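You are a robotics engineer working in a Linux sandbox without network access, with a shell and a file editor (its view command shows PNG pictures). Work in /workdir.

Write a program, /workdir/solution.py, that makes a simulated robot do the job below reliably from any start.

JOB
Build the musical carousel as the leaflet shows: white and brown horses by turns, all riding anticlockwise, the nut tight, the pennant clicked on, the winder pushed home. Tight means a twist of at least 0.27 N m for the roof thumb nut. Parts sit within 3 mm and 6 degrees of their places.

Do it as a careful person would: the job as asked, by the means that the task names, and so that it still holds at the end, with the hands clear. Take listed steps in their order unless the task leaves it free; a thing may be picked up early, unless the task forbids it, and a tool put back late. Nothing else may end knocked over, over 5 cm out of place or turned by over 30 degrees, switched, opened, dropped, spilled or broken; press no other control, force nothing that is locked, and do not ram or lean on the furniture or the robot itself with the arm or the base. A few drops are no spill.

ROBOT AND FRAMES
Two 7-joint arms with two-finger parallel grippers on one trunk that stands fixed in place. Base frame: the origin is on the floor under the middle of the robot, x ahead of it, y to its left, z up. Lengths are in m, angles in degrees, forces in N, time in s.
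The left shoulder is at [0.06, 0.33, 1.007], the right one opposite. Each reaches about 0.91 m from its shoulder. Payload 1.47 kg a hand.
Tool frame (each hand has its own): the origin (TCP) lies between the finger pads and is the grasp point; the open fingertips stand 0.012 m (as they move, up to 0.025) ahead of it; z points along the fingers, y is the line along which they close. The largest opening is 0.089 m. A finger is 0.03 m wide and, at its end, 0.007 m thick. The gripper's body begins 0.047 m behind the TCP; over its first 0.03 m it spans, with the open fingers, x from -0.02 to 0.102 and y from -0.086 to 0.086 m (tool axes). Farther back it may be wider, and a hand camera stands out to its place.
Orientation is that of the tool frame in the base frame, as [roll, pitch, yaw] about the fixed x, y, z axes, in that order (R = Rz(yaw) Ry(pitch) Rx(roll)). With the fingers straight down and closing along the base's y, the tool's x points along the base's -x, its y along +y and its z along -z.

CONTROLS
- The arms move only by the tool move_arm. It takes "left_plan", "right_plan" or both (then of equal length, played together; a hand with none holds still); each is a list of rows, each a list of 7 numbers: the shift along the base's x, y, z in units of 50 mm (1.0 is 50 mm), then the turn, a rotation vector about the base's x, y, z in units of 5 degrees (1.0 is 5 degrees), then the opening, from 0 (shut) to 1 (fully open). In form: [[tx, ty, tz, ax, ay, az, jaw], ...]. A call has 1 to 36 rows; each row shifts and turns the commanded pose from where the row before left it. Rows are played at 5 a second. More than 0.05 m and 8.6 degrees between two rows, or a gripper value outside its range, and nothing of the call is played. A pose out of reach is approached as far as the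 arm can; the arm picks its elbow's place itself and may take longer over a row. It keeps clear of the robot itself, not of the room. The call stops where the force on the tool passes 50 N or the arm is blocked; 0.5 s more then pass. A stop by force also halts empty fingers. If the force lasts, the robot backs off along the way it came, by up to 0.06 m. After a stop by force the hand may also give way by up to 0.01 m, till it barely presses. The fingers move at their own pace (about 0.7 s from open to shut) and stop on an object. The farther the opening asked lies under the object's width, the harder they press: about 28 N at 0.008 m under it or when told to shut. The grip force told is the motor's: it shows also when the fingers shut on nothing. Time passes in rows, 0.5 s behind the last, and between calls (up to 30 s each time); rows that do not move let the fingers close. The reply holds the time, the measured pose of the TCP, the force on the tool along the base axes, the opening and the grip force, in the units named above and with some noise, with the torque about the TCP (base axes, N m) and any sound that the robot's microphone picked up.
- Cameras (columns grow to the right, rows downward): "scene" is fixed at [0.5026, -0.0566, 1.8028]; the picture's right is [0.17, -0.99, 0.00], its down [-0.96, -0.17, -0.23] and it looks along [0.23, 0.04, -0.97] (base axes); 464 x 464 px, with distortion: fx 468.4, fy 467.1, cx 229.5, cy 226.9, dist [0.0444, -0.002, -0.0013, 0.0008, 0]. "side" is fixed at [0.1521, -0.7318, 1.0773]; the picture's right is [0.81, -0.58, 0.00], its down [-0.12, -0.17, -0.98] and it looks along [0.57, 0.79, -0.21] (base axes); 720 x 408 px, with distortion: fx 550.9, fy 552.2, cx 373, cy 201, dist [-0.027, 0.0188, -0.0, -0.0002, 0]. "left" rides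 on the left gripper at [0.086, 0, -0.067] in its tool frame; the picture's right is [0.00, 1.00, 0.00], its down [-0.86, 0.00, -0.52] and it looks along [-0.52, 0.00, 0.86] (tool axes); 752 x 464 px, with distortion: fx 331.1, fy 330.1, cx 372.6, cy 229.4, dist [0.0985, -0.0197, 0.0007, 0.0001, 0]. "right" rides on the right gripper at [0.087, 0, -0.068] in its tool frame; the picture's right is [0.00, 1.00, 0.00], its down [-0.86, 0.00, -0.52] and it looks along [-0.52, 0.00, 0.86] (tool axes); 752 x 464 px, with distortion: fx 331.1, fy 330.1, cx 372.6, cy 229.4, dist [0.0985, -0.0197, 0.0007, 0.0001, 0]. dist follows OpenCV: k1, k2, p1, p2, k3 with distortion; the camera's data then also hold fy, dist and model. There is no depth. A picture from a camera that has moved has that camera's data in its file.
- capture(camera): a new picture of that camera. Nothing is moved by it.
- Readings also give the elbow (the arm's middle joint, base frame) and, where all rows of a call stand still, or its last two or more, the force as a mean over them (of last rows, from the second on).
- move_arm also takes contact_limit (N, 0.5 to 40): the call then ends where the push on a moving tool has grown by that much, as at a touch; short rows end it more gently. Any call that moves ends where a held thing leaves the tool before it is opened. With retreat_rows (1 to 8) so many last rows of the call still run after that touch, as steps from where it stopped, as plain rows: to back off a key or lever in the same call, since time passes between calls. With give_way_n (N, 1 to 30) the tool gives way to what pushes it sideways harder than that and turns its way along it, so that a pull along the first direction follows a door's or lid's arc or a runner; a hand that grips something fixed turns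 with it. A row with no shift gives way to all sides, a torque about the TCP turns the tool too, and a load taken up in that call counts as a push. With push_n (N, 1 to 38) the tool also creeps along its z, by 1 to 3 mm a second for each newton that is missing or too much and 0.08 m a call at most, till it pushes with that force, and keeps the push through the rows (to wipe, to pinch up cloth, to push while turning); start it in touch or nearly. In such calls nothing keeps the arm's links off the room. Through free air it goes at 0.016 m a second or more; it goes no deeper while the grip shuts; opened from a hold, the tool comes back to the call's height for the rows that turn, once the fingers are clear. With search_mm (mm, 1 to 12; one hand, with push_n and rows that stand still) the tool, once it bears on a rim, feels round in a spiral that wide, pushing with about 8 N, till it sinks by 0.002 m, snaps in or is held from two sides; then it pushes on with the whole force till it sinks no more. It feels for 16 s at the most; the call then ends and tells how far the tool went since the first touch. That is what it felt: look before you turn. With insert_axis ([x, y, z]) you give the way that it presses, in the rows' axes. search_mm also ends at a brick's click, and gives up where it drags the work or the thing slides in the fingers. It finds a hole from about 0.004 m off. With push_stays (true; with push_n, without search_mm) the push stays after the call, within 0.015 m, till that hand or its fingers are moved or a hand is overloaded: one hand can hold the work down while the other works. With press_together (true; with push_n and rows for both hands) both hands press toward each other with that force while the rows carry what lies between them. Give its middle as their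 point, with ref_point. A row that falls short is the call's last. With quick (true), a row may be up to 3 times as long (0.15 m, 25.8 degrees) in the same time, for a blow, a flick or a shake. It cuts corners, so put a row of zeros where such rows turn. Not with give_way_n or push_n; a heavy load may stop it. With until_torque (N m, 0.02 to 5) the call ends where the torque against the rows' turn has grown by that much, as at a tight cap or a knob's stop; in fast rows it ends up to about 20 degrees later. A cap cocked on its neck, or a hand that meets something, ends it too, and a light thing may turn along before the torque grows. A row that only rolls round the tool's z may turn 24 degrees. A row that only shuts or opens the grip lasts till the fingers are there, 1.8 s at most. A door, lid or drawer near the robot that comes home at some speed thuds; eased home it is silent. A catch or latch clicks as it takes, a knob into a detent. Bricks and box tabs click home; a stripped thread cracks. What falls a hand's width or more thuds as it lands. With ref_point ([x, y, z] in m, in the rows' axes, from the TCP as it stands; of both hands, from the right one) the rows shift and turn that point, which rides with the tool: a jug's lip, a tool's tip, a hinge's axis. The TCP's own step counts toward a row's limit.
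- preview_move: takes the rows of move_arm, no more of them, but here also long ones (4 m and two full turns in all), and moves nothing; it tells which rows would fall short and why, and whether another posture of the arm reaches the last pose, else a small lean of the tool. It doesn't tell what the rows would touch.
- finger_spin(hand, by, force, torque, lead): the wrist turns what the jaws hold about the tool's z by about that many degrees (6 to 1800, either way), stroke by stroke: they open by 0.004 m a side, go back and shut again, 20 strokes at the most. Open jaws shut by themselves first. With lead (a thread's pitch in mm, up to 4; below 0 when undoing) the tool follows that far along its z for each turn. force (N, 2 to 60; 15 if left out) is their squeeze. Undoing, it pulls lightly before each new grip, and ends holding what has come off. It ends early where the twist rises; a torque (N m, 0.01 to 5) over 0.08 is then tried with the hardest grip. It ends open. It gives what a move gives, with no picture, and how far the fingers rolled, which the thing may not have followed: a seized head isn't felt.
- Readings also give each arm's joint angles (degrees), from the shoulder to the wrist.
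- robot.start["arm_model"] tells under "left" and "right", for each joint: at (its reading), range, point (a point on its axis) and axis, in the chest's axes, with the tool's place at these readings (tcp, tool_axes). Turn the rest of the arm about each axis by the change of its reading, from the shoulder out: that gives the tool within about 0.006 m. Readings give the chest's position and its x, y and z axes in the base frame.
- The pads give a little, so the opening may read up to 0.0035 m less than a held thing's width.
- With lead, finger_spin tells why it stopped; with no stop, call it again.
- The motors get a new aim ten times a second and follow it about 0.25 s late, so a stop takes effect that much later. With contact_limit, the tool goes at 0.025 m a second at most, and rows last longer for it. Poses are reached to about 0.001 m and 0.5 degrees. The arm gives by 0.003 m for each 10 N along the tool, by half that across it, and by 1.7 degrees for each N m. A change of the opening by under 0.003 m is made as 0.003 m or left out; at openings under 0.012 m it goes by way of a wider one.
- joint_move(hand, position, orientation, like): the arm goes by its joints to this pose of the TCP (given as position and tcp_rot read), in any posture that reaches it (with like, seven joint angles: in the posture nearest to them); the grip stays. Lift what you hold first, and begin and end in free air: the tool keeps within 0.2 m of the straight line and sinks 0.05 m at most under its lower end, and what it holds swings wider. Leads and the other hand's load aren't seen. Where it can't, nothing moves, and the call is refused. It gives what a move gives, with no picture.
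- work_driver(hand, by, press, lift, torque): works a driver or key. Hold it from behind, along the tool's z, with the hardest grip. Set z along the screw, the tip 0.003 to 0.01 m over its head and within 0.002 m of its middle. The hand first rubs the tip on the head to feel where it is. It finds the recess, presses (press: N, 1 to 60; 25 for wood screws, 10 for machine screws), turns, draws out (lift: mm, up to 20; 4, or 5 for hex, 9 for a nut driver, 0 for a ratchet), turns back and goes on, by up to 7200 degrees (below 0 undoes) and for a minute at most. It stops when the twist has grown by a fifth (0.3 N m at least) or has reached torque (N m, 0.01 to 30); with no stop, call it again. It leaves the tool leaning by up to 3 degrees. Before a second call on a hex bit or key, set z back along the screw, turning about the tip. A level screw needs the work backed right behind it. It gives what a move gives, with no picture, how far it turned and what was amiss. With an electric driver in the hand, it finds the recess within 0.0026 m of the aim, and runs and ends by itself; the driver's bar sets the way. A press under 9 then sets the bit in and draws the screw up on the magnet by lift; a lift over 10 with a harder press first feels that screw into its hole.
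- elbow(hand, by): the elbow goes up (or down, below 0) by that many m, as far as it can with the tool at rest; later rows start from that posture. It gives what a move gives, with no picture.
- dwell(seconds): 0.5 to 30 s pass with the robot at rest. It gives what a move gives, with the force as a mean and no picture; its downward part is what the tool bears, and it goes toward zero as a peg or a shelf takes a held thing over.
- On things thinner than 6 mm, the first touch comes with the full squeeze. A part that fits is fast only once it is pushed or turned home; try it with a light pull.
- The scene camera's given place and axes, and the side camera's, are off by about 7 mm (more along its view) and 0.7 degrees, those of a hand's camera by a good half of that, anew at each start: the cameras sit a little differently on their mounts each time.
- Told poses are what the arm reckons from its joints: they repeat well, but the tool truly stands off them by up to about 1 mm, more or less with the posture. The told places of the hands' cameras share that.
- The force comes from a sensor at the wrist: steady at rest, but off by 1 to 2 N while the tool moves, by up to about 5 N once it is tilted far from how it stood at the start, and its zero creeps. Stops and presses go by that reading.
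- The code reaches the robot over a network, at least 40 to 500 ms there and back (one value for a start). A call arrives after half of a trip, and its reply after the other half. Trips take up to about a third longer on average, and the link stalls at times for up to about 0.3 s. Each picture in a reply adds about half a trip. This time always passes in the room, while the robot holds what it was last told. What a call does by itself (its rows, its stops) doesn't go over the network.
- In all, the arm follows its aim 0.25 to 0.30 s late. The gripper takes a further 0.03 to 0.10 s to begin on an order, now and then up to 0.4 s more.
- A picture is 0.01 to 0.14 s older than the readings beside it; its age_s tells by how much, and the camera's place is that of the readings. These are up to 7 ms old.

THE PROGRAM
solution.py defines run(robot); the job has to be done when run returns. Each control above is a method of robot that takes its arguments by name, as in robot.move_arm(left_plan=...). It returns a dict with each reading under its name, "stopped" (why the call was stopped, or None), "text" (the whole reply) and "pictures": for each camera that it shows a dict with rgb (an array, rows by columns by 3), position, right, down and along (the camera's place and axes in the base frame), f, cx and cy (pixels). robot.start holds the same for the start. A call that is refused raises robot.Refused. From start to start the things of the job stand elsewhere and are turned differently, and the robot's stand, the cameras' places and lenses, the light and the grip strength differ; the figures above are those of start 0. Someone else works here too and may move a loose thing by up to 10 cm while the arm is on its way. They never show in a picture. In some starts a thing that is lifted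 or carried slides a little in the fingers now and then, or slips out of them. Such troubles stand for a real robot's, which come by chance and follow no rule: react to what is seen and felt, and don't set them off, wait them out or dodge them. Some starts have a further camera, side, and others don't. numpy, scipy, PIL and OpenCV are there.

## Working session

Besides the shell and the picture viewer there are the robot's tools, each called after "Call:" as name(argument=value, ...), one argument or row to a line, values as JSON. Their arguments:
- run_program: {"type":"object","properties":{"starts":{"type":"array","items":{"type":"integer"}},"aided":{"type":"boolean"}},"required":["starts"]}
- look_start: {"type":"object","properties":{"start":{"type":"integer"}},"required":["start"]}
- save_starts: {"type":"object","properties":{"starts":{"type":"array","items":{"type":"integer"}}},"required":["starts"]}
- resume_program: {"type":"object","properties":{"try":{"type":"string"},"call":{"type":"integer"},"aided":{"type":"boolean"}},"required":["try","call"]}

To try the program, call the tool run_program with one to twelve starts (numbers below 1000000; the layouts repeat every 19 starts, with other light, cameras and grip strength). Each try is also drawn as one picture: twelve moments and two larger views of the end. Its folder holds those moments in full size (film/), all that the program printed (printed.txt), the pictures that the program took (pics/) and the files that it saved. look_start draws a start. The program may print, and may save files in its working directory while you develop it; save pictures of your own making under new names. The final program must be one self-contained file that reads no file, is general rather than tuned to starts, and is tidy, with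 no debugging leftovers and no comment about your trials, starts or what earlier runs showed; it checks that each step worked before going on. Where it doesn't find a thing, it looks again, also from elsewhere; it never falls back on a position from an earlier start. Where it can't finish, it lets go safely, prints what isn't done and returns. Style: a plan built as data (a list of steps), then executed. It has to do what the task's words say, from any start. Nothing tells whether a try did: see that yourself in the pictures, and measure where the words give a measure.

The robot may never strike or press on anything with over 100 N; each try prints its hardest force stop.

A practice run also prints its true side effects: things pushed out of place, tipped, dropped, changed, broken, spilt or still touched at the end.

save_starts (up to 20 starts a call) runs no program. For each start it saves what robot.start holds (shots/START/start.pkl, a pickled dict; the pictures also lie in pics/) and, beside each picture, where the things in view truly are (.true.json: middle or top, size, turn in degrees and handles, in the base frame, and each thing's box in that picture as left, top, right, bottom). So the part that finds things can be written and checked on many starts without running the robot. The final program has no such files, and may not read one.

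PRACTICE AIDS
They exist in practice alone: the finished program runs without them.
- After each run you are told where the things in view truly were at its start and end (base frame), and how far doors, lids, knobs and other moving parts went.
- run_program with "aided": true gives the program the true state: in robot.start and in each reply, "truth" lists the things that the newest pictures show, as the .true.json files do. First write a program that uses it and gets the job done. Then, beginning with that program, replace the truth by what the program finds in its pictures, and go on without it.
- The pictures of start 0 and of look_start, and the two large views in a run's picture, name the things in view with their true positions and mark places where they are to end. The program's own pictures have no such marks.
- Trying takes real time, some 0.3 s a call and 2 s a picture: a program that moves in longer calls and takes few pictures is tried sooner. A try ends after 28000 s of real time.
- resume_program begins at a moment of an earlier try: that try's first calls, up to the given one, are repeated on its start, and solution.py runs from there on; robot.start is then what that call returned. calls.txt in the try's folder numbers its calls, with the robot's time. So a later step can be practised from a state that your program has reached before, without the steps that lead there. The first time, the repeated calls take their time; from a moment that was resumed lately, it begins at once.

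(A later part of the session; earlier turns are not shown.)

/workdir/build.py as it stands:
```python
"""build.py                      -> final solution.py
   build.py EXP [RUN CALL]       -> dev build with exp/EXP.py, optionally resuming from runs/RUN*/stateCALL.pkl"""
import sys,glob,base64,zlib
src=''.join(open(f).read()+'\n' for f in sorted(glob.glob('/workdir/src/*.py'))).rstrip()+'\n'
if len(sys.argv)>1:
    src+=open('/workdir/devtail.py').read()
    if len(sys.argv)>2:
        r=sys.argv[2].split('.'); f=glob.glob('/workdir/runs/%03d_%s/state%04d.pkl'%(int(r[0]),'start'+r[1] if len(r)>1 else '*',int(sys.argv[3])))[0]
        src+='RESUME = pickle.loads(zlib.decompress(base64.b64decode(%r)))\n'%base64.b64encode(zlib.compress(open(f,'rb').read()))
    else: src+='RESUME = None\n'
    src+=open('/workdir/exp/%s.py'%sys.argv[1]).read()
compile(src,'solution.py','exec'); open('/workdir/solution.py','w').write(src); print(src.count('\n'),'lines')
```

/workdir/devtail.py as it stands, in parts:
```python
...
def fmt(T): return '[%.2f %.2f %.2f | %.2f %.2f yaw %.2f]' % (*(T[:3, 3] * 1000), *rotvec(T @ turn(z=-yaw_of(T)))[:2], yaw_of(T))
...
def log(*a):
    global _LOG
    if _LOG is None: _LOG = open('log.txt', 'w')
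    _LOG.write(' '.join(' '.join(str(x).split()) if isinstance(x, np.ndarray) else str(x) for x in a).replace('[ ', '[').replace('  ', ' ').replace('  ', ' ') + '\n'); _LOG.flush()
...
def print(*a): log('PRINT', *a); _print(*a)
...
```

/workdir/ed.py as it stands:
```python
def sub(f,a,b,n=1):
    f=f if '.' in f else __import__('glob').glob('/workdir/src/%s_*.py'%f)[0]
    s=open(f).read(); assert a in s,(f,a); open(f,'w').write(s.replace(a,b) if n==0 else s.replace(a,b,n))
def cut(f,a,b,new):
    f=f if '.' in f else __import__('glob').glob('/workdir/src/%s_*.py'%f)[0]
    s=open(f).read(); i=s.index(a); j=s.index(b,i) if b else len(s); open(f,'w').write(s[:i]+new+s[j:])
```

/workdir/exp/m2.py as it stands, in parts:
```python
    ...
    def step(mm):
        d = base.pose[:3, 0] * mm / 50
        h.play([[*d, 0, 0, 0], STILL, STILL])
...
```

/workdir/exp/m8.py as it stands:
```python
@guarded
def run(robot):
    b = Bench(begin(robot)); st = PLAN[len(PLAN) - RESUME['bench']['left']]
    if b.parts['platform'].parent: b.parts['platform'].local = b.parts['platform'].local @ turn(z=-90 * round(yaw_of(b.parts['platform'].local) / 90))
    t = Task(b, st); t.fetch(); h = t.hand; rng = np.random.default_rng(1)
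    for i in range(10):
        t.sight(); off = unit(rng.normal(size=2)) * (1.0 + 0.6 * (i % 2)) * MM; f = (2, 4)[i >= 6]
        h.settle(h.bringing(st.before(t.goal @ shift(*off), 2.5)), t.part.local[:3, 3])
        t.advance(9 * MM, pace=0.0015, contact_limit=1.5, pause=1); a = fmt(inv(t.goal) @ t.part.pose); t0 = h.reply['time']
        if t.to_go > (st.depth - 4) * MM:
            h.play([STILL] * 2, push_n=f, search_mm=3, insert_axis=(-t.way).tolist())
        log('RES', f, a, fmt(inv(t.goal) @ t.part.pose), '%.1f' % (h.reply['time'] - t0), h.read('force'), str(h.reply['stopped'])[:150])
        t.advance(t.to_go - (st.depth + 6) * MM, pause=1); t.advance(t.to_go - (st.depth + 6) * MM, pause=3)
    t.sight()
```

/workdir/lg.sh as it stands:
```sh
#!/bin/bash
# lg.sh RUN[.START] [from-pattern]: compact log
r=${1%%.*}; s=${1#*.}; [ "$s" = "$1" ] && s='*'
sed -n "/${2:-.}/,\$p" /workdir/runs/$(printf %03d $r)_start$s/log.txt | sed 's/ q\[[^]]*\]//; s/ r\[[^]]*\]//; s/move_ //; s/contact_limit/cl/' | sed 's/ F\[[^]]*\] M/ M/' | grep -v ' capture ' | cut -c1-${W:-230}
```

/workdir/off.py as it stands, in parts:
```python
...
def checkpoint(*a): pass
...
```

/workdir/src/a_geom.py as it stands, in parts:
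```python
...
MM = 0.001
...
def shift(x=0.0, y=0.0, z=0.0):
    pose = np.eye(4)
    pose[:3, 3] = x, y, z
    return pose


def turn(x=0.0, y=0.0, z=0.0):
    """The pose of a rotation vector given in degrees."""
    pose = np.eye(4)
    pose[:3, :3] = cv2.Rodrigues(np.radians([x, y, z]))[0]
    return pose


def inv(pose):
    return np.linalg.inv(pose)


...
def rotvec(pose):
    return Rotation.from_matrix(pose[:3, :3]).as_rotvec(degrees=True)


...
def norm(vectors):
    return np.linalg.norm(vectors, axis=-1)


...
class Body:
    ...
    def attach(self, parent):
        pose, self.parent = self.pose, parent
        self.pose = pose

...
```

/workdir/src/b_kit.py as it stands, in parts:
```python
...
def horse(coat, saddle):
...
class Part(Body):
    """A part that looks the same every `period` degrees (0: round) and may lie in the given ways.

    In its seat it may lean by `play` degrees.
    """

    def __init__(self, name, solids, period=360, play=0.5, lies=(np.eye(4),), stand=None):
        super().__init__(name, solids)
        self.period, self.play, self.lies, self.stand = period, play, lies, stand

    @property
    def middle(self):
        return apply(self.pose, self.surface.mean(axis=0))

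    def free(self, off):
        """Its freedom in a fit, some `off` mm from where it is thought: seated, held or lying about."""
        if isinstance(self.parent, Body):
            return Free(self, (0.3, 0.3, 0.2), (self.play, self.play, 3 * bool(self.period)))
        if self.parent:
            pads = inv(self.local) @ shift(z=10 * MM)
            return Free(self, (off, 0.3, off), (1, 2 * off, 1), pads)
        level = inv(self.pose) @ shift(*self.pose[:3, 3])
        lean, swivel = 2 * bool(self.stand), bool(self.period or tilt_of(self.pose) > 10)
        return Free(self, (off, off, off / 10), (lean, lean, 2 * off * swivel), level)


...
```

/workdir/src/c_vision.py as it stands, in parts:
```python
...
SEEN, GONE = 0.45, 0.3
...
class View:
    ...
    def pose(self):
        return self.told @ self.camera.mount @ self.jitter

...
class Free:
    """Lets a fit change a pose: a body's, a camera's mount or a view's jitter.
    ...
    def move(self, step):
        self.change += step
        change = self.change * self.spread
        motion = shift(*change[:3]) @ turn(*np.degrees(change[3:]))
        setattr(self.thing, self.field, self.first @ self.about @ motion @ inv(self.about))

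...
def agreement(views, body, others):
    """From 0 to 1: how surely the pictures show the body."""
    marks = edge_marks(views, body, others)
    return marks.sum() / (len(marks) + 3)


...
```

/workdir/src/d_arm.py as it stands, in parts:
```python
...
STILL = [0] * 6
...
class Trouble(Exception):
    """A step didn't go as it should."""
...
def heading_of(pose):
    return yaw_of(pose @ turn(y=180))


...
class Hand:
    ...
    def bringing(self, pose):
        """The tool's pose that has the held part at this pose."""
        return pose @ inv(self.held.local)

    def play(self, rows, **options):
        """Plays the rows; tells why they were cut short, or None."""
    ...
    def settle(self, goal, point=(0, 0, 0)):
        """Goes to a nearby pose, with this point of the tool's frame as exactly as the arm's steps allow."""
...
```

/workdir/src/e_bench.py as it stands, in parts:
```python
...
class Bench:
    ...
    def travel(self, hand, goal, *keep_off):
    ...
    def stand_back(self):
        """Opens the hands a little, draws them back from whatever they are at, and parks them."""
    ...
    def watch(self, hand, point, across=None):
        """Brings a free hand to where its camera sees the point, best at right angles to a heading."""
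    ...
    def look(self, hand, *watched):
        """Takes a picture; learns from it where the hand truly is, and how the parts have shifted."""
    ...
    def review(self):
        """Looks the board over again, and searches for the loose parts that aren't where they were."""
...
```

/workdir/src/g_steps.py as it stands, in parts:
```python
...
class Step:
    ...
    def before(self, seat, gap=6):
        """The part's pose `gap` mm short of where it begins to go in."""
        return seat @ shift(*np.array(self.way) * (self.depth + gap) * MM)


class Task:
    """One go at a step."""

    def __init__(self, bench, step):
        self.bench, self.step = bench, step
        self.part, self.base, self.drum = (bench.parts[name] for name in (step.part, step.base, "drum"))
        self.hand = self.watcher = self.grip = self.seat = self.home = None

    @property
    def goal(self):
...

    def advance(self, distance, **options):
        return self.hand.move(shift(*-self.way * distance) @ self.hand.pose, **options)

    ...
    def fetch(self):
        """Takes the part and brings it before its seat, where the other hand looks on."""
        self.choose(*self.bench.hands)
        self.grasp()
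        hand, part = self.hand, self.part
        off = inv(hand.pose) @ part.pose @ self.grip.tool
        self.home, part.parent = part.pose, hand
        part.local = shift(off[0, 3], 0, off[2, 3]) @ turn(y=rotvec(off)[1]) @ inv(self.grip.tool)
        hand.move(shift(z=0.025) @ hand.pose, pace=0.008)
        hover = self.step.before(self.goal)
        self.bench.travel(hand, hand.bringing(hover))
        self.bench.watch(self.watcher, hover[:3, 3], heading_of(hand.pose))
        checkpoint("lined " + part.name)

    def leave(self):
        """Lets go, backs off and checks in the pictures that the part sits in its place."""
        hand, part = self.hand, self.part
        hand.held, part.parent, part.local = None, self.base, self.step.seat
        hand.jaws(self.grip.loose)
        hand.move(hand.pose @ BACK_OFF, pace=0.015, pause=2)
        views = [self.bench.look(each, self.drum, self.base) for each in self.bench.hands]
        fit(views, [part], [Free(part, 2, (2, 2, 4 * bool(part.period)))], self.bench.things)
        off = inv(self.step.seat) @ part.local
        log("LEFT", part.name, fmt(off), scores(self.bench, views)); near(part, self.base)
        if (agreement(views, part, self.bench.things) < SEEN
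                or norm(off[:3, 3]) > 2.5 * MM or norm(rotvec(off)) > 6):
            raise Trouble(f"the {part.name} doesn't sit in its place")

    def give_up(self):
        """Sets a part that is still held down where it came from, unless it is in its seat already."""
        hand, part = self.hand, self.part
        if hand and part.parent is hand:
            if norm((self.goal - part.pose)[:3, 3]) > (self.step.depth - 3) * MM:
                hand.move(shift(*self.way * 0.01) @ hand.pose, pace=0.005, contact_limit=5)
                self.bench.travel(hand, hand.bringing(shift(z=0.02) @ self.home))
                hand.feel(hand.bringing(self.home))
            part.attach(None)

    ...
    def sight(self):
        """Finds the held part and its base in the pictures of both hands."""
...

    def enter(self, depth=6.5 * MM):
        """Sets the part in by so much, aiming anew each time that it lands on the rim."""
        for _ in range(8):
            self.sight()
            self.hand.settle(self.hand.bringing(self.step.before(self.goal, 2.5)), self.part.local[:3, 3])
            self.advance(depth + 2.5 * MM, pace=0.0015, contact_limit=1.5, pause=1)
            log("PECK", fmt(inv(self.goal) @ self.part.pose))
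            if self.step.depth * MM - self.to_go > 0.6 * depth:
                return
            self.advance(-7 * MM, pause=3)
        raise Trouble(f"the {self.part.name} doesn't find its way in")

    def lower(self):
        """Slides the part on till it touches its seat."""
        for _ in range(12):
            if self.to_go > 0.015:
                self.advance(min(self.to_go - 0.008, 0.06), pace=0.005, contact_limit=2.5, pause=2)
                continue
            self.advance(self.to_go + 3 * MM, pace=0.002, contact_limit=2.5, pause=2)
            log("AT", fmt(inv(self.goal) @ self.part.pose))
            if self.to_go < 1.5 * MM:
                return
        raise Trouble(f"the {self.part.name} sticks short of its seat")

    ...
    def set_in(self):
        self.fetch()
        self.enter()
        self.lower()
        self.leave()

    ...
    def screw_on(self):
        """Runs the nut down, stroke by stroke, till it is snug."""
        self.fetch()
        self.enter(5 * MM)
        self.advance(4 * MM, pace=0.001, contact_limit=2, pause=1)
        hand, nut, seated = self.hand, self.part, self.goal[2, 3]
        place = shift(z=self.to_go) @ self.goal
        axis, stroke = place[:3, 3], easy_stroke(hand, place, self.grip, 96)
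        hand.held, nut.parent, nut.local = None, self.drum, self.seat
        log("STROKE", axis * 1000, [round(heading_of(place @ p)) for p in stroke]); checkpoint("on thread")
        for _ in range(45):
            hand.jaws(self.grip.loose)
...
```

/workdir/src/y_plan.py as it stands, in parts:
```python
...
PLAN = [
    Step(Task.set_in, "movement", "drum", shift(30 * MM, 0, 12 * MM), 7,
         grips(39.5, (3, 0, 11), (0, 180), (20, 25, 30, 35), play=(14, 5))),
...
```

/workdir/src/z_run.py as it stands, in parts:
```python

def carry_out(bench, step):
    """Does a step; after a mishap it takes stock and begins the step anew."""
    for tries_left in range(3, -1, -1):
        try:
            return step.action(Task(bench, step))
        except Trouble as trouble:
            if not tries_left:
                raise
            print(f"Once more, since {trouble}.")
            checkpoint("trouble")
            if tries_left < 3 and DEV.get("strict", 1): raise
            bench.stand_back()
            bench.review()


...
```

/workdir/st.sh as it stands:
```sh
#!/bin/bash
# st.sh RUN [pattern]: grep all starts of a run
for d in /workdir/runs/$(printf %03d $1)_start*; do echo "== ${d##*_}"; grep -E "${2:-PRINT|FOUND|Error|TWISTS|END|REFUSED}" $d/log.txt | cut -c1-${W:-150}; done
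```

```bash
cd /workdir && grep -E "^(RES|SIGHT| \|)|Error" runs/028*/log.txt | sed 's/^SIGHT.* base/   base/' | cut -c1-280
```

```text
   base [-0.74 -0.38 -0.02 | 0.00 0.00 yaw -0.27] [0.7, 0.55, 0.57, 0.77]
RES 2 [0.27 1.41 6.69 | 0.08 -0.35 yaw 0.40] [0.42 0.85 -0.31 | -0.01 -0.25 yaw 0.34] 12.7 [0.1 0.1 1.3] stopped in row 2 (right hand): it sank and bears again, or is held from two sides; the commanded pose is now the measured one
   base [-0.06 0.11 -0.02 | 0.00 0.00 yaw 0.08] [0.71, 0.61, 0.66, 0.75]
RES 2 [0.34 -0.45 6.87 | 0.23 0.14 yaw 0.22] [-0.16 0.27 0.07 | -0.32 0.23 yaw 0.68] 5.6 [-0.3 0. 1.5] stopped in row 2 (right hand): it sank and bears again, or is held from two sides; the commanded pose is now the measured one
   base [0.16 -0.09 -0.02 | 0.00 0.00 yaw -0.13] [0.7, 0.57, 0.63, 0.74]
RES 2 [0.96 0.53 6.56 | 0.29 -0.14 yaw -0.19] [-0.14 0.41 -0.14 | 0.02 0.17 yaw 0.54] 4.9 [0.8 0.8 1.2] stopped in row 2 (right hand): it sank and bears again, or is held from two sides; the commanded pose is now the measured one
   base [0.08 0.03 -0.02 | 0.00 0.00 yaw 0.03] [0.71, 0.59, 0.64, 0.75]
RES 2 [-1.36 1.15 6.76 | 0.03 0.30 yaw 0.40] [-1.34 0.95 -0.34 | 0.03 0.30 yaw 0.40] 4.5 [-0.1 -0.2 1.1] stopped in row 2 (right hand): it sank and bears again, or is held from two sides; the commanded pose is now the measured one
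   base [-0.79 0.22 -0.01 | 0.00 0.00 yaw 0.06] [0.72, 0.55, 0.61, 0.74]
RES 2 [0.50 0.60 6.74 | -0.01 0.00 yaw 0.05] [-0.64 0.03 -0.46 | 0.26 0.11 yaw 0.62] 4.9 [0.3 0.2 0.7] stopped in row 2 (right hand): it sank and bears again, or is held from two sides; the commanded pose is now the measured one
   base [-0.28 -0.07 -0.02 | 0.00 0.00 yaw -0.12] [0.69, 0.55, 0.66, 0.74]
RES 2 [-0.11 2.06 6.95 | 0.14 -0.04 yaw 0.12] [-1.42 0.11 0.15 | -0.31 0.06 yaw 0.64] 8.0 [1.3 0.4 1.1] stopped in row 2 (right hand): it sank and bears again, or is held from two sides; the commanded pose is now the measured one
   base [-0.69 0.01 -0.01 | 0.00 0.00 yaw -0.29] [0.68, 0.53, 0.63, 0.76]
RES 4 [-0.72 -0.33 0.29 | 0.12 -0.17 yaw 0.27] [-0.72 -0.33 0.29 | 0.12 -0.17 yaw 0.27] 0.0 [0.1 -0.3 -0.5] None
   base [-0.18 0.12 -0.02 | 0.00 0.00 yaw 0.02] [0.69, 0.5, 0.64, 0.76]
RES 4 [-1.13 1.90 6.56 | -0.12 -0.10 yaw -0.14] [-1.96 -2.15 -0.54 | 0.32 -0.41 yaw -0.26] 5.8 [0. -1.2 0.7] stopped in row 2 (right hand): it sank and bears again, or is held from two sides; the commanded pose is now the measured one
   base [-0.44 -1.17 -0.02 | 0.00 0.00 yaw -0.90] [0.72, 0.53, 0.69, 0.75]
RES 4 [0.05 -0.21 6.93 | 0.05 -0.19 yaw -0.15] [-1.35 -0.71 -0.27 | 0.32 -0.29 yaw -0.19] 4.3 [0.4 -0.4 0.6] stopped in row 2 (right hand): it sank and bears again, or is held from two sides; the commanded pose is now the measured one
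   base [-0.25 -0.51 -0.02 | 0.00 0.00 yaw -0.40] [0.7, 0.53, 0.7, 0.77]
RES 4 [-1.37 -0.70 0.64 | 0.48 -0.12 yaw 0.20] [-1.37 -0.70 0.64 | 0.48 -0.12 yaw 0.20] 0.0 [0.4 0.1 -0.4] None
   base [-0.06 -0.16 -0.02 | 0.00 0.00 yaw -0.18] [0.7, 0.5, 0.66, 0.76]
```

```bash
cd /workdir; sed -i 's/f = (2, 4)\[i >= 6\]/f = (2, 1.2)[i >= 6]/' exp/m8.py; python build.py m8 27.4 185
```

```text
1732 lines
```

Call:
resume_program(
  try="027_start4",
  call=185,
  aided=true,
)

```text
start 4: the program ran to its end; ended at 655 s after 108 calls; force stops 0; side effects: mc horse3 is still touched; picture: runs/029_start4/film.png
truly, at the start (base frame, m): carousel drum middle [0.706, -0.018, 0.854], turned -91.0 degrees; music movement middle [0.585, 0.151, 0.762], turned -91.0 degrees; drum cover middle [0.782, 0.262, 0.756], turned -91.0 degrees; carousel platform middle [0.622, 0.269, 0.758], turned -91.0 degrees; white carousel horse middle [0.574, -0.151, 0.797], turned -91.0 degrees; brown carousel horse middle [0.572, -0.241, 0.797], turned -91.0 degrees; white carousel horse middle [0.57, -0.331, 0.797], turned -91.0 degrees; brown carousel horse middle [0.638, -0.197, 0.797], turned -91.0 degrees; mirror column middle [0.635, -0.3, 0.792], turned -91.0 degrees; carousel roof middle [0.76, -0.293, 0.769], turned -91.0 degrees; carousel winder middle [0.66, 0.149, 0.764], turned -91.0 degrees; roof thumb nut middle [0.578, 0.077, 0.761], turned -91.0 degrees; carousel pennant middle [0.575, -0.06, 0.768], turned -91.0 degrees; carousel project board middle [0.706, -0.016, 0.751], turned -91.0 degrees
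truly, at the end (base frame, m): carousel drum middle [0.704, -0.015, 0.854], turned -90.0 degrees; music movement middle [0.703, -0.043, 0.774], turned -90.0 degrees; drum cover middle [0.704, -0.014, 0.796], turned -90.0 degrees; carousel platform middle [0.704, -0.013, 0.813], turned -93.0 degrees; white carousel horse middle [0.576, -0.152, 0.797], turned -91.0 degrees; brown carousel horse middle [0.574, -0.242, 0.797], turned -91.0 degrees; white carousel horse middle [0.572, -0.332, 0.797], turned -91.0 degrees; brown carousel horse middle [0.749, -0.016, 0.874], turned 98.0 degrees; mirror column middle [0.635, -0.3, 0.792], turned -91.0 degrees; carousel roof middle [0.76, -0.292, 0.769], turned -91.0 degrees; carousel winder middle [0.703, -0.087, 0.773], turned -90.0 degrees; roof thumb nut middle [0.578, 0.077, 0.761], turned -91.0 degrees; carousel pennant middle [0.575, -0.06, 0.768], turned -91.0 degrees; carousel project board middle [0.706, -0.016, 0.751], turned -91.0 degrees; carousel leaflet middle [1.004, -0.069, 0.873], turned -86.0 degrees
```

```bash
cd /workdir && grep -E "^(RES|SIGHT|STEP| \|)|Error|Trouble" runs/029*/log.txt | sed 's/^SIGHT.* base/   base/; s/; the commanded.*//; s/stopped in row.*hand)//' | cut -c1-250
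```

```text
STEP mount the first brown horse right heading 0 tilt 40 [-4.52 0.00 96.73 | 0.00 140.00 yaw 0.00]
   base [-0.18 0.09 0.01 | 0.03 0.51 yaw 0.05] [0.66, 0.75, 0.8, 0.87]
RES 2 [-0.09 0.75 8.73 | 0.13 -0.04 yaw 0.08] [1.16 -0.30 -3.57 | 0.20 -0.14 yaw -0.95] 19.2 [-1.4 -0.1 1.7] None
   base [0.25 -0.05 0.03 | 0.12 0.02 yaw -0.67] [0.46, 0.69, 0.77, 0.87]
RES 2 [0.49 -0.82 8.92 | 0.13 0.18 yaw -0.06] [2.63 -0.14 -3.27 | 0.49 -0.03 yaw 0.17] 18.9 [-1.7 0. 3.2] None
   base [-0.15 -0.44 -0.01 | 0.07 -0.10 yaw 0.45] [0.31, 0.65, 0.75, 0.87]
RES 2 [0.78 0.63 9.33 | -0.18 0.28 yaw -0.24] [1.96 -1.09 -3.37 | 0.55 0.05 yaw 0.93] 19.1 [-2.3 -0.5 2.2] None
   base [-0.07 0.73 0.06 | -0.23 0.03 yaw -0.93] [0.29, 0.63, 0.75, 0.87]
RES 2 [-1.21 0.48 9.54 | -0.02 -0.09 yaw -0.25] [2.59 1.21 -3.05 | 0.48 -0.21 yaw -0.47] 19.6 [-1.7 -0.5 3.7] None
   base [0.24 -0.19 -0.02 | 0.24 0.02 yaw 0.46] [0.29, 0.61, 0.72, 0.88]
RES 2 [0.66 0.71 5.06 | -0.40 -0.01 yaw 0.28] [0.66 0.71 5.06 | -0.40 -0.01 yaw 0.28] 0.0 [-0.5 -0.8 0.8] None
   base [-0.13 -0.54 -0.01 | -0.02 -0.09 yaw 0.90] [0.3, 0.59, 0.71, 0.87]
RES 2 [0.11 1.40 11.48 | 0.10 0.12 yaw -0.17] [-0.65 0.59 -2.23 | 0.46 0.11 yaw -0.22] 5.4 [-0.2 -0.6 2.4] : it sank and bears again, or is held from two sides
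   base [-0.11 -0.11 -0.01 | -0.03 0.02 yaw -0.99] [0.28, 0.59, 0.73, 0.87]
RES 1.2 [-0.93 -0.41 5.72 | -0.22 0.03 yaw -0.23] [-0.93 -0.41 5.72 | -0.22 0.03 yaw -0.23] 0.0 [-0.2 -0.5 0.9] None
   base [0.00 -0.01 -0.00 | -0.01 0.01 yaw -0.75] [0.27, 0.6, 0.72, 0.87]
RES 1.2 [-1.25 0.35 9.83 | -0.08 0.25 yaw 0.08] [3.02 0.90 -1.85 | 0.62 0.01 yaw 0.08] 21.6 [1.1 -1.3 2. ] None
   base [-0.05 -0.29 -0.03 | -0.08 0.00 yaw 4.79] [0.31, 0.63, 0.71, 0.87]
RES 1.2 [0.65 -1.15 5.08 | -0.21 -0.02 yaw -0.13] [0.65 -1.15 5.08 | -0.21 -0.02 yaw -0.13] 0.0 [-0.7 -0.7 0.8] None
   base [0.07 0.42 0.04 | -0.17 0.07 yaw 0.96] [0.28, 0.62, 0.75, 0.88]
RES 1.2 [-1.35 -0.47 6.03 | 0.03 -0.28 yaw -0.31] [-1.35 -0.47 6.03 | 0.03 -0.28 yaw -0.31] 0.0 [-0.9 -0.7 0.7] None
   base [-0.35 -0.08 -0.00 | 0.04 0.00 yaw -1.94] [0.29, 0.59, 0.76, 0.86]
```

```bash
cd /workdir; python - <<'E'
from ed import *
sub('b','''            pads = inv(self.local) @ shift(z=10 * MM)
            return Free(self, (off, 0.3, off), (1, 2 * off, 1), pads)
''','''            pads, across = inv(self.local) @ shift(z=10 * MM), self.local[:3, 2]
            pads = pads @ turn(y=np.degrees(np.arctan2(across[0], across[2])))
            return Free(self, (off, 0.3, off), (0.7, 2 * off, 2 * off * bool(self.period)), pads)
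''')
sub('g','''    def __init__(self, bench, step):
        self.bench, self.step = bench, step
''','''    def __init__(self, bench, step, leeway=1.0):
        self.bench, self.step, self.leeway = bench, step, leeway
''')
sub('g','"""One go at a step."""','"""One go at a step, which may use the share `leeway` of the job\'s tolerances."""')
sub('g','''    def advance(self''','''    @property
    def entered(self):
        beside = norm((self.part.pose - self.goal)[:3, 3] - self.to_go * self.way)
        return beside < 5 * MM and self.to_go < (self.step.depth - 4) * MM

    def advance(self''')
sub('g','''        hand.move(shift(z=0.025) @ hand.pose, pace=0.008)
        hover = self.step.before(self.goal)
        self.bench.travel(hand, hand.bringing(hover))
        self.bench.watch(self.watcher, hover[:3, 3], heading_of(hand.pose))
''','''        if not self.entered:
            hand.move(shift(z=0.025) @ hand.pose, pace=0.008)
            self.bench.travel(hand, hand.bringing(self.step.before(self.goal)))
        self.bench.watch(self.watcher, part.pose[:3, 3], heading_of(hand.pose))
''')
sub('g','''        if (agreement(views, part, self.bench.things) < SEEN
                or norm(off[:3, 3]) > 2.5 * MM or norm(rotvec(off)) > 6):
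            raise''','''        misfit = max(norm(off[:3, 3]) / (3 * MM), norm(rotvec(off)) / 6)
        if misfit > self.leeway or agreement(views, part, self.bench.things) < SEEN:
            part.attach(None)
            raise''')
sub('g','if norm((self.goal - part.pose)[:3, 3]) > (self.step.depth - 3) * MM:','if not self.entered:')
cut('g','    def enter(','    def lower','''    def enter(self):
        """Sets the part into the mouth of its seat; where it lands on the rim, aims anew and feels round."""
        hand, part = self.hand, self.part
        for tries in range(8):
            self.sight()
            if self.entered:
                return hand.settle(hand.bringing(shift(*self.way * MM) @ self.goal), part.local[:3, 3])
            hand.settle(hand.bringing(self.step.before(self.goal, 2.5)), part.local[:3, 3])
            self.advance(9 * MM, pace=0.0015, contact_limit=1.5, pause=1)
            log("PECK", fmt(inv(self.goal) @ self.part.pose))
            if tries % 2 and not self.entered:
                hand.play([STILL] * 2, push_n=2, search_mm=3, insert_axis=(-self.way).tolist())
                log("SEARCH", fmt(inv(self.goal) @ self.part.pose))
            if self.entered:
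                return None
            self.advance(self.to_go - (self.step.depth + 6) * MM, pause=3)
        raise Trouble(f"the {part.name} doesn't find its way in")

''')
sub('g','''        for _ in range(12):
            if self.to_go > 0.015:''','''        for _ in range(12):
            if self.to_go < 0:
                return
            if self.to_go > 0.015:''')
sub('g','self.enter(5 * MM)','self.enter()')
sub('y','shift(30 * MM, 0, 12 * MM)','shift(29.6 * MM, 0, 12 * MM)')
cut('z','    for tries_left','def run','''    for tries, leeway in enumerate(LEEWAYS, 1):
        task = Task(bench, step, leeway)
        try:
            return step.action(task)
        except Trouble as trouble:
            checkpoint("trouble")
            with suppress(Trouble):
                task.give_up()
            if tries == len(LEEWAYS):
                raise
            print(f"Once more, since {trouble}.")
            bench.stand_back()
            bench.review()


''')
sub('z','\ndef carry_out','LEEWAYS = (0.75, 0.9, 1)\n\n\ndef carry_out')
E
python build.py full
```

```text
1745 lines
```

Call:
run_program(
  starts=[0,3,5],
  aided=true,
)

```text
start 0: the program ran to its end; ended at 1526 s after 814 calls; force stops 0; side effects: none; picture: runs/030_start0/film.png
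truly, at the start (base frame, m): carousel drum middle [0.704, -0.012, 0.854], turned -91.0 degrees; music movement middle [0.582, 0.157, 0.762], turned -91.0 degrees; drum cover middle [0.779, 0.268, 0.756], turned -91.0 degrees; carousel platform middle [0.62, 0.274, 0.758], turned -91.0 degrees; white carousel horse middle [0.573, -0.146, 0.797], turned -91.0 degrees; brown carousel horse middle [0.572, -0.236, 0.797], turned -91.0 degrees; white carousel horse middle [0.57, -0.326, 0.797], turned -91.0 degrees; brown carousel horse middle [0.637, -0.192, 0.797], turned -91.0 degrees; mirror column middle [0.634, -0.295, 0.792], turned -91.0 degrees; carousel roof middle [0.759, -0.287, 0.769], turned -91.0 degrees; carousel winder middle [0.657, 0.155, 0.764], turned -91.0 degrees; roof thumb nut middle [0.576, 0.082, 0.761], turned -91.0 degrees; carousel pennant middle [0.573, -0.055, 0.768], turned -91.0 degrees; carousel project board middle [0.704, -0.011, 0.751], turned -91.0 degrees
truly, at the end (base frame, m): carousel drum middle [0.707, -0.012, 0.854], turned -91.0 degrees; music movement middle [0.707, -0.04, 0.774], turned -91.0 degrees; drum cover middle [0.707, -0.011, 0.796], turned -91.0 degrees; carousel platform middle [0.707, -0.01, 0.813], turned -91.0 degrees; white carousel horse middle [0.709, -0.055, 0.856], turned -1.0 degrees; brown carousel horse middle [0.662, -0.012, 0.856], turned -90.0 degrees; white carousel horse middle [0.706, 0.035, 0.856], turned -178.0 degrees; brown carousel horse middle [0.752, -0.009, 0.856], turned 88.0 degrees; mirror column middle [0.707, -0.01, 0.865], turned -84.0 degrees; carousel roof middle [0.707, -0.01, 0.928], turned -91.0 degrees; carousel winder middle [0.706, -0.084, 0.773], turned -91.0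 degrees; roof thumb nut middle [0.707, -0.01, 0.961], turned -84.0 degrees; carousel pennant middle [0.706, -0.017, 0.986], turned -96.0 degrees
Once more, since the second brown horse doesn't sit in its place.
Once more, since the roof slipped out of the fingers.
Once more, since the roof slipped out of the fingers.
The carousel is built.

start 3: the program ran to its end; ended at 557 s after 210 calls; force stops 0; side effects: none; picture: runs/030_start3/film.png
truly, at the start (base frame, m): carousel drum middle [0.71, -0.002, 0.854], turned -90.0 degrees; music movement middle [0.585, 0.165, 0.762], turned -90.0 degrees; drum cover middle [0.78, 0.28, 0.756], turned -90.0 degrees; carousel platform middle [0.62, 0.283, 0.758], turned -90.0 degrees; white carousel horse middle [0.581, -0.137, 0.797], turned -90.0 degrees; brown carousel horse middle [0.581, -0.227, 0.797], turned -90.0 degrees; white carousel horse middle [0.581, -0.317, 0.797], turned -90.0 degrees; brown carousel horse middle [0.646, -0.182, 0.797], turned -90.0 degrees; mirror column middle [0.645, -0.285, 0.792], turned -90.0 degrees; carousel roof middle [0.77, -0.275, 0.769], turned -90.0 degrees; carousel winder middle [0.66, 0.164, 0.764], turned -90.0 degrees; roof thumb nut middle [0.58, 0.09, 0.761], turned -90.0 degrees; carousel pennant middle [0.58, -0.047, 0.768], turned -90.0 degrees; carousel project board middle [0.71, 0.0, 0.751], turned -90.0 degrees
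truly, at the end (base frame, m): carousel drum middle [0.709, 0.013, 0.854], turned -90.0 degrees; music movement middle [0.71, -0.015, 0.774], turned -90.0 degrees; drum cover middle [0.709, 0.015, 0.796], turned -90.0 degrees; carousel platform middle [0.709, 0.015, 0.813], turned -89.0 degrees; white carousel horse middle [0.582, -0.138, 0.797], turned -90.0 degrees; brown carousel horse middle [0.582, -0.228, 0.797], turned -90.0 degrees; white carousel horse middle [0.582, -0.318, 0.797], turned -90.0 degrees; brown carousel horse middle [0.647, -0.183, 0.797], turned -90.0 degrees; mirror column middle [0.645, -0.285, 0.792], turned -90.0 degrees; carousel roof middle [0.77, -0.275, 0.769], turned -90.0 degrees; carousel winder middle [0.71, -0.06, 0.772], turned -90.0 degrees; roof thumb nut middle [0.58, 0.09, 0.761], turned -90.0 degrees; carousel pennant middle [0.58, -0.047, 0.768], turned -90.0 degrees
Once more, since the winder doesn't sit in its place.
Once more, since no hand can take the first brown horse and set it in.
Once more, since no hand can take the first brown horse and set it in.
Stopped, since no hand can take the first brown horse and set it in.  Not done: mount the first brown horse, mount the first white horse, mount the second white horse, mount the second brown horse, set in the column, set in the roof, screw on the nut, tighten the nut, click on the pennant.

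start 5: the program ran to its end; ended at 656 s after 258 calls; force stops 0; side effects: none; picture: runs/030_start5/film.png
truly, at the start (base frame, m): carousel drum middle [0.71, -0.002, 0.854], turned -90.0 degrees; music movement middle [0.585, 0.165, 0.762], turned -90.0 degrees; drum cover middle [0.78, 0.28, 0.756], turned -90.0 degrees; carousel platform middle [0.62, 0.283, 0.758], turned -90.0 degrees; white carousel horse middle [0.581, -0.137, 0.797], turned -90.0 degrees; brown carousel horse middle [0.581, -0.227, 0.797], turned -90.0 degrees; white carousel horse middle [0.581, -0.317, 0.797], turned -90.0 degrees; brown carousel horse middle [0.646, -0.182, 0.797], turned -90.0 degrees; mirror column middle [0.645, -0.285, 0.792], turned -90.0 degrees; carousel roof middle [0.77, -0.275, 0.769], turned -90.0 degrees; carousel winder middle [0.66, 0.164, 0.764], turned -90.0 degrees; roof thumb nut middle [0.58, 0.09, 0.761], turned -90.0 degrees; carousel pennant middle [0.58, -0.047, 0.768], turned -90.0 degrees
truly, at the end (base frame, m): carousel drum middle [0.713, 0.008, 0.854], turned -92.0 degrees; music movement middle [0.712, -0.02, 0.774], turned -94.0 degrees; drum cover middle [0.714, 0.01, 0.796], turned -87.0 degrees; carousel platform middle [0.713, 0.009, 0.813], turned -92.0 degrees; white carousel horse middle [0.582, -0.139, 0.797], turned -90.0 degrees; brown carousel horse middle [0.582, -0.229, 0.797], turned -90.0 degrees; white carousel horse middle [0.582, -0.319, 0.797], turned -90.0 degrees; brown carousel horse middle [0.647, -0.184, 0.797], turned -90.0 degrees; mirror column middle [0.645, -0.285, 0.792], turned -90.0 degrees; carousel roof middle [0.77, -0.275, 0.769], turned -90.0 degrees; carousel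 winder middle [0.71, -0.064, 0.773], turned -92.0 degrees; roof thumb nut middle [0.58, 0.09, 0.761], turned -90.0 degrees; carousel pennant middle [0.58, -0.047, 0.768], turned -90.0 degrees
Once more, since the fingers didn't get hold of the movement.
Once more, since the winder doesn't sit in its place.
Once more, since no hand can take the first brown horse and set it in.
Once more, since no hand can take the first brown horse and set it in.
Stopped, since no hand can take the first brown horse and set it in.  Not done: mount the first brown horse, mount the first white horse, mount the second white horse, mount the second brown horse, set in the column, set in the roof, screw on the nut, tighten the nut, click on the pennant.
```

```bash
cd /workdir; ./st.sh 30 "FOUND|Error|TWISTS|END|REFUSED|LEFT" | cut -c1-75
```

```text
== start0
LEFT movement [0.05 0.10 -0.10 | -0.01 0.05 yaw -0.16] dru 87/922 cov 79/45
LEFT winder [0.23 -0.32 -0.27 | -0.29 2.81 yaw 0.41] dru 84/710 cov 78/38 p
LEFT cover [0.15 0.47 -0.32 | -0.05 0.08 yaw 0.00] dru 74/364 cov 97/266 pl
LEFT platform [0.07 0.39 0.22 | -0.07 -0.15 yaw -0.34] dru 91/388 cov 92/78
LEFT first brown horse [0.29 -0.01 -0.05 | 0.82 0.40 yaw 0.47] dru 89/332 c
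LEFT first white horse [0.02 -0.03 0.45 | 0.98 -0.56 yaw 2.64] dru 87/408 c
LEFT second white horse [0.14 -0.16 -0.65 | -1.94 1.57 yaw 0.14] dru 87/320
LEFT second brown horse [0.33 0.66 -0.30 | 2.63 -2.13 yaw 3.82] dru 85/397 
LEFT second brown horse [0.07 0.39 -0.51 | 1.77 2.72 yaw 1.46] dru 87/384 c
LEFT column [-0.09 1.03 -0.25 | 0.46 -0.12 yaw -0.00] dru 87/134 cov 95/33 
FOUND roof [754.11 -274.27 748.39 | 0.00 0.00 yaw -91.01]
FOUND roof [743.59 -236.74 748.29 | 0.00 0.00 yaw 26.02]
LEFT roof [-0.25 0.11 -0.47 | 0.09 0.19 yaw 0.01] dru 87/123 cov 92/32 pla 
LEFT nut [-0.20 0.15 0.29 | -0.44 -0.16 yaw -0.00] dru 62/20 cov 96/24 pla 
TWISTS [0. 0.18 0.16 0.23 0.23 0.23 0.2 0.15 -0.01 0.04 -0.04 -0.03 0.06 0.
TWISTS [0. 0.07 0.14 0.23 0.28 0.16 0.15 0.18 0.08 0.08 0. -0.08 0.02 0.13 
TWISTS [0. 0.03 0.16 0.3 0.24 0.25 0.22 0.19 0.11 0.07 0.04 0.01 0.02 0.14 
TWISTS [0. 0.02 0.13 0.3 0.25 0.27 0.15 0.13 0.07 0.06 0.02 -0.03 -0.01 0.0
LEFT nut [-0.60 0.90 -0.51 | 0.91 -0.06 yaw 0.00] dru 67/230 cov 52/84 pla 
LEFT winder [-0.30 -0.31 -0.50 | 4.37 3.30 yaw 1.51] dru 83/291 cov 83/87 p
LEFT pennant [-0.58 0.15 1.44 | 0.01 0.09 yaw 1.28] dru 85/69 cov 94/26 pla
END cpu 121
== start3
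LEFT movement [-0.21 0.18 -0.17 | -0.11 0.86 yaw -0.81] dru 81/933 cov 66/4
LEFT winder [0.31 0.72 -0.79 | 0.10 0.42 yaw 0.59] dru 21/774 cov 57/39 pla
LEFT winder [0.80 0.36 -0.29 | -0.37 3.78 yaw -0.26] dru 64/792 cov 70/47 p
LEFT cover [-0.12 0.55 -0.45 | -0.02 0.09 yaw 0.00] dru 71/414 cov 92/262 p
LEFT platform [-0.43 0.02 0.15 | 0.07 -0.18 yaw 0.57] dru 77/381 cov 77/79 
END cpu 59
== start5
FOUND movement [605.35 127.08 748.85 | 0.00 0.00 yaw -89.93]
LEFT movement [-0.03 0.10 -0.19 | 0.32 0.78 yaw -1.99] dru 79/913 cov 76/45
LEFT winder [-2.27 -0.30 -1.42 | -0.82 0.72 yaw -0.10] dru 41/745 cov 46/31
LEFT winder [-0.39 -0.34 -0.30 | -0.25 2.56 yaw -0.31] dru 78/803 cov 75/68
LEFT cover [-0.38 0.49 -0.47 | 0.01 0.07 yaw -0.00] dru 74/323 cov 94/267 p
LEFT platform [0.25 -0.06 0.05 | 0.07 -0.18 yaw 0.15] dru 78/382 cov 78/80 
END cpu 69
```

```bash
cd /workdir
for s in 0 3 5; do ls -l --time-style=full-iso runs/030_start$s/{view0003.pkl,log.txt,film.png} | awk '{print substr($7,1,8),$9}'; done; ls runs/030_start0 | grep -v -E "^(view|state)"; head -3 runs/030_start0/calls.txt; grep CHECKPOINT runs/030_start0/log.txt | cut -d' ' -f2,3,4 | tr '\n' ';'; echo; W=130 ./lg.sh 30.0 "STEP set in the roof" | sed -n '1,/trouble/p' | tail -9;  W=130 ./lg.sh 30.0 "FOUND roof" | sed -n '1,/trouble/p' | tail -7; W=170 ./lg.sh 30.0 "CHECKPOINT.*settled"
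```

```text
00:00:00 runs/030_start0/film.png
16:52:27 runs/030_start0/log.txt
16:00:24 runs/030_start0/view0003.pkl
00:00:00 runs/030_start3/film.png
16:12:18 runs/030_start3/log.txt
16:00:29 runs/030_start3/view0003.pkl
00:00:00 runs/030_start5/film.png
16:15:10 runs/030_start5/log.txt
16:00:29 runs/030_start5/view0003.pkl
calls.txt
film
film.png
log.txt
pics
printed.txt
solution.py
1 4.5 s joint_move
2 8.8 s joint_move
3 8.9 s capture
25 surveyed cpu;34 lined movement;43 done cpu;55 lined winder;73 done cpu;87 lined cover;99 done cpu;113 lined platform;125 done cpu;140 lined first;150 done cpu;165 lined first;183 done cpu;194 lined second;207 done cpu;216 lined second;225 trouble cpu;258 lined second;266 done cpu;281 lined column;296 done cpu;308 trouble cpu;342 trouble cpu;377 lined roof;388 done cpu;400 lined nut;406 on thread;550 done cpu;773 done cpu;784 lined pennant;791 settled cpu;793 on cpu;809 done cpu;
 #301 r n3 t655 p[744.2 -311.9 831. ] F[0. -0.1 -0.2] T[0.01 -0.02 0. ] w40.2 g0
 #302 r n8 {'cl': 4} t657 p[756.7 -290.4 803.6] F[0.1 0.1 -0.1] T[0. 0.01 0.01] w40.2 g0
 #303 r n2 t658 p[756.2 -293.2 803.8] F[0.1 0.2 -0.3] T[0. -0.01 0. ] w40.2 g0
 #304 r n2 t659 p[756. -292. 805.] F[0.2 0.2 -0.2] T[-0.01 0. 0.01] w40.2 g0
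 #305 r n2 t660 p[756.9 -292. 803.6] F[0.1 -0.2 -0.2] T[0.03 -0.01 0.01] w40.2 g0
 #306 r n2 t662 p[756.9 -292. 803.7] M[0.13 -0.1 -0.14] T[-0.02 0. 0.02] w24.2 g23
 #307 r n4 t663 p[756.8 -291.9 829.1] F[0. 0. -1.2] T[0.03 -0.04 -0.01] w24.2 g23
 #308 r n18 t665 p[734.9 -236.8 894.7] F[0.2 -0.6 -0.8] T[0.09 -0.02 0.03] w14.8 g0 STOP stopped in row 4 (right hand): the held t
CHECKPOINT 308 trouble cpu 80
 #337 r n3 t743 p[753.4 -302.6 830.9] F[-0.1 0.4 -0.4] T[-0.02 -0.01 -0.02] w40.2 g0
 #338 r n7 {'cl': 4} t745 p[753.5 -280.8 804.4] F[0. 0.1 -0.2] T[0. 0.01 0. ] w40.2 g0
 #339 r n2 t746 p[753.6 -279.8 804.6] F[-0.1 0.3 -0.3] T[-0.01 0. -0.01] w40.2 g0
 #340 r n2 t748 p[753.6 -279.8 804.6] M[0.03 0.2 -0.31] T[-0.03 -0.01 0. ] w24.2 g23
 #341 r n4 t749 p[753.2 -279.5 829.9] F[-0.1 0.2 -1.1] T[0.01 -0.01 -0.01] w24.2 g23
 #342 r n18 t751 p[735. -207.3 922.8] F[0.3 0.1 -0.6] T[0.03 0.03 0.01] w14.8 g0 STOP stopped in row 5 (right hand): the held thin
CHECKPOINT 342 trouble cpu 91
CHECKPOINT 791 settled cpu 116
 #792 r n16 {'cl': 2} t1484 p[707.2 -14.4 1003.1] F[-0.2 -0.2 -0.1] T[0.02 -0.02 -0.01] w12.9 g23 STOP stopped in row 6 (right hand): touch
AT [-0.10 0.32 6.49 | 0.32 0.12 yaw -0.24]
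TRUE pennant [0.707, -0.017, 0.99] off [0.4 -0.01 -0.21] yaw -94.0 believed -91.0 tilt 1 [0.971, 1.009]
CHECKPOINT 793 on cpu 116
 #794 r n10 {'push_n': 5, 'insert_axis': [0, 0, -1]} t1488 p[707. -14.3 998.7] M[-0.26 -0.47 3.38] T[0.11 0.01 -0.01] w12.9 g23
AT 5 [-0.32 0.16 2.10 | 0.41 0.32 yaw -0.19]
TRUE pennant [0.707, -0.017, 0.986] off [0.58 -0.16 0.19] yaw -94.0 believed -91.0 tilt 1 [0.967, 1.005]
 #796 r n10 {'push_n': 10, 'insert_axis': [0, 0, -1]} t1491 p[706.9 -14.3 998.5] M[-0.38 -0.69 9. ] T[0.12 0.02 -0.02] w12.9 g23
AT 10 [-0.37 0.19 1.91 | 0.65 0.42 yaw -0.16]
TRUE pennant [0.707, -0.017, 0.986] off [0.62 -0.18 0.4 ] yaw -94.0 believed -90.9 tilt 0 [0.966, 1.005]
 #798 r n10 {'push_n': 15, 'insert_axis': [0, 0, -1]} t1494 p[706.9 -14.4 998.4] M[-0.76 -0.97 13.8 ] T[0.11 0.01 -0.01] w12.9 g23
AT 15 [-0.33 0.33 1.82 | 0.90 0.52 yaw -0.13]
TRUE pennant [0.707, -0.017, 0.986] off [0.57 -0.11 0.5 ] yaw -93.0 believed -90.9 tilt 0 [0.966, 1.005]
 #800 r n10 {'push_n': 20, 'insert_axis': [0, 0, -1]} t1497 p[707. -14.4 997.7] M[-1.29 -1. 18.63] T[0.14 0. -0.01] w12.9 g22
AT 20 [-0.39 0.55 1.13 | 1.14 0.63 yaw 0.00]
TRUE pennant [0.707, -0.017, 0.985] off [0.4 -0.13 0.21] yaw -94.0 believed -90.8 tilt 0 [0.966, 1.004]
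 #802 r n10 {'push_n': 25, 'insert_axis': [0, 0, -1]} t1500 p[707.2 -14.4 993.8] M[-2. -0.81 22.86] T[0.14 0.07 0. ] w12.9 g22
AT 25 [-0.50 0.80 -2.75 | 1.22 0.83 yaw -0.05]
TRUE pennant [0.707, -0.017, 0.985] off [0.19 -0.18 4.11] yaw -95.0 believed -90.8 tilt 1 [0.966, 1.004]
 #804 r n10 {'push_n': 30, 'insert_axis': [0, 0, -1]} t1504 p[707.4 -14.4 993.4] M[-2.56 -1.17 28.69] T[0.12 0.11 0.01] w12.9 g23
AT 30 [-0.56 0.88 -3.15 | 1.05 0.93 yaw 0.26]
TRUE pennant [0.707, -0.017, 0.985] off [0.01 -0.2 4.52] yaw -96.0 believed -90.5 tilt 1 [0.966, 1.004]
 #806 r n2 t1506 p[707.4 -14.5 993.9] M[-0.14 -0.21 -0.14] T[0.04 0. 0.01] w21.1 g0
 #807 r n7 t1508 p[705.6 -49.2 1017.5] M[-0.17 -0.14 -0.33] T[0.05 -0.01 0. ] w21.1 g0
LEFT pennant [-0.58 0.15 1.44 | 0.01 0.09 yaw 1.28] dru 85/69 cov 94/26 pla 87/212 roo 76/967 col 67/12 fwhor 85/56 swhor 57/131 fbhor 77/21 sbhor 73/167 win 78/25 nut 89
TRUE pennant [0.706, -0.017, 0.986] off [-0.77 -0.52 0.81] yaw -96.0 believed -89.7 tilt 0 [0.967, 1.005]
TRUE drum [0.707, -0.012, 0.854] off [0.44 -0.17 -0.51] yaw -91.0 believed -90.9 tilt 0 [0.749, 0.96]
CHECKPOINT 809 done cpu 120
PRINT The carousel is built.
 #810 l n2 t1510 p[576.5 24.2 1098.4] M[0.97 -1.49 -0.25] T[0.2 0.1 0.1] w88.9 g0
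 #811 r n2 t1512 p[705.6 -49.3 1017.4] M[0. -0.08 -0.35] T[0.04 -0.01 0.01] w29.3 g0
 #812 l n36 t1519 p[500.8 466.9 1033.4] F[1.1 -1.7 -0.3] T[0.26 0.18 -0.01] w88.9 g0
 #813 l n3 t1521 p[498.6 479.1 1032. ] M[0.97 -1.21 -0.54] T[0.23 0.14 -0.01] w88.9 g0
 #814 r n21 t1526 p[500.6 -479.6 1029.8] M[-0.53 -0.63 -0.23] T[0.05 -0.07 0. ] w29.3 g0
END cpu 121
```

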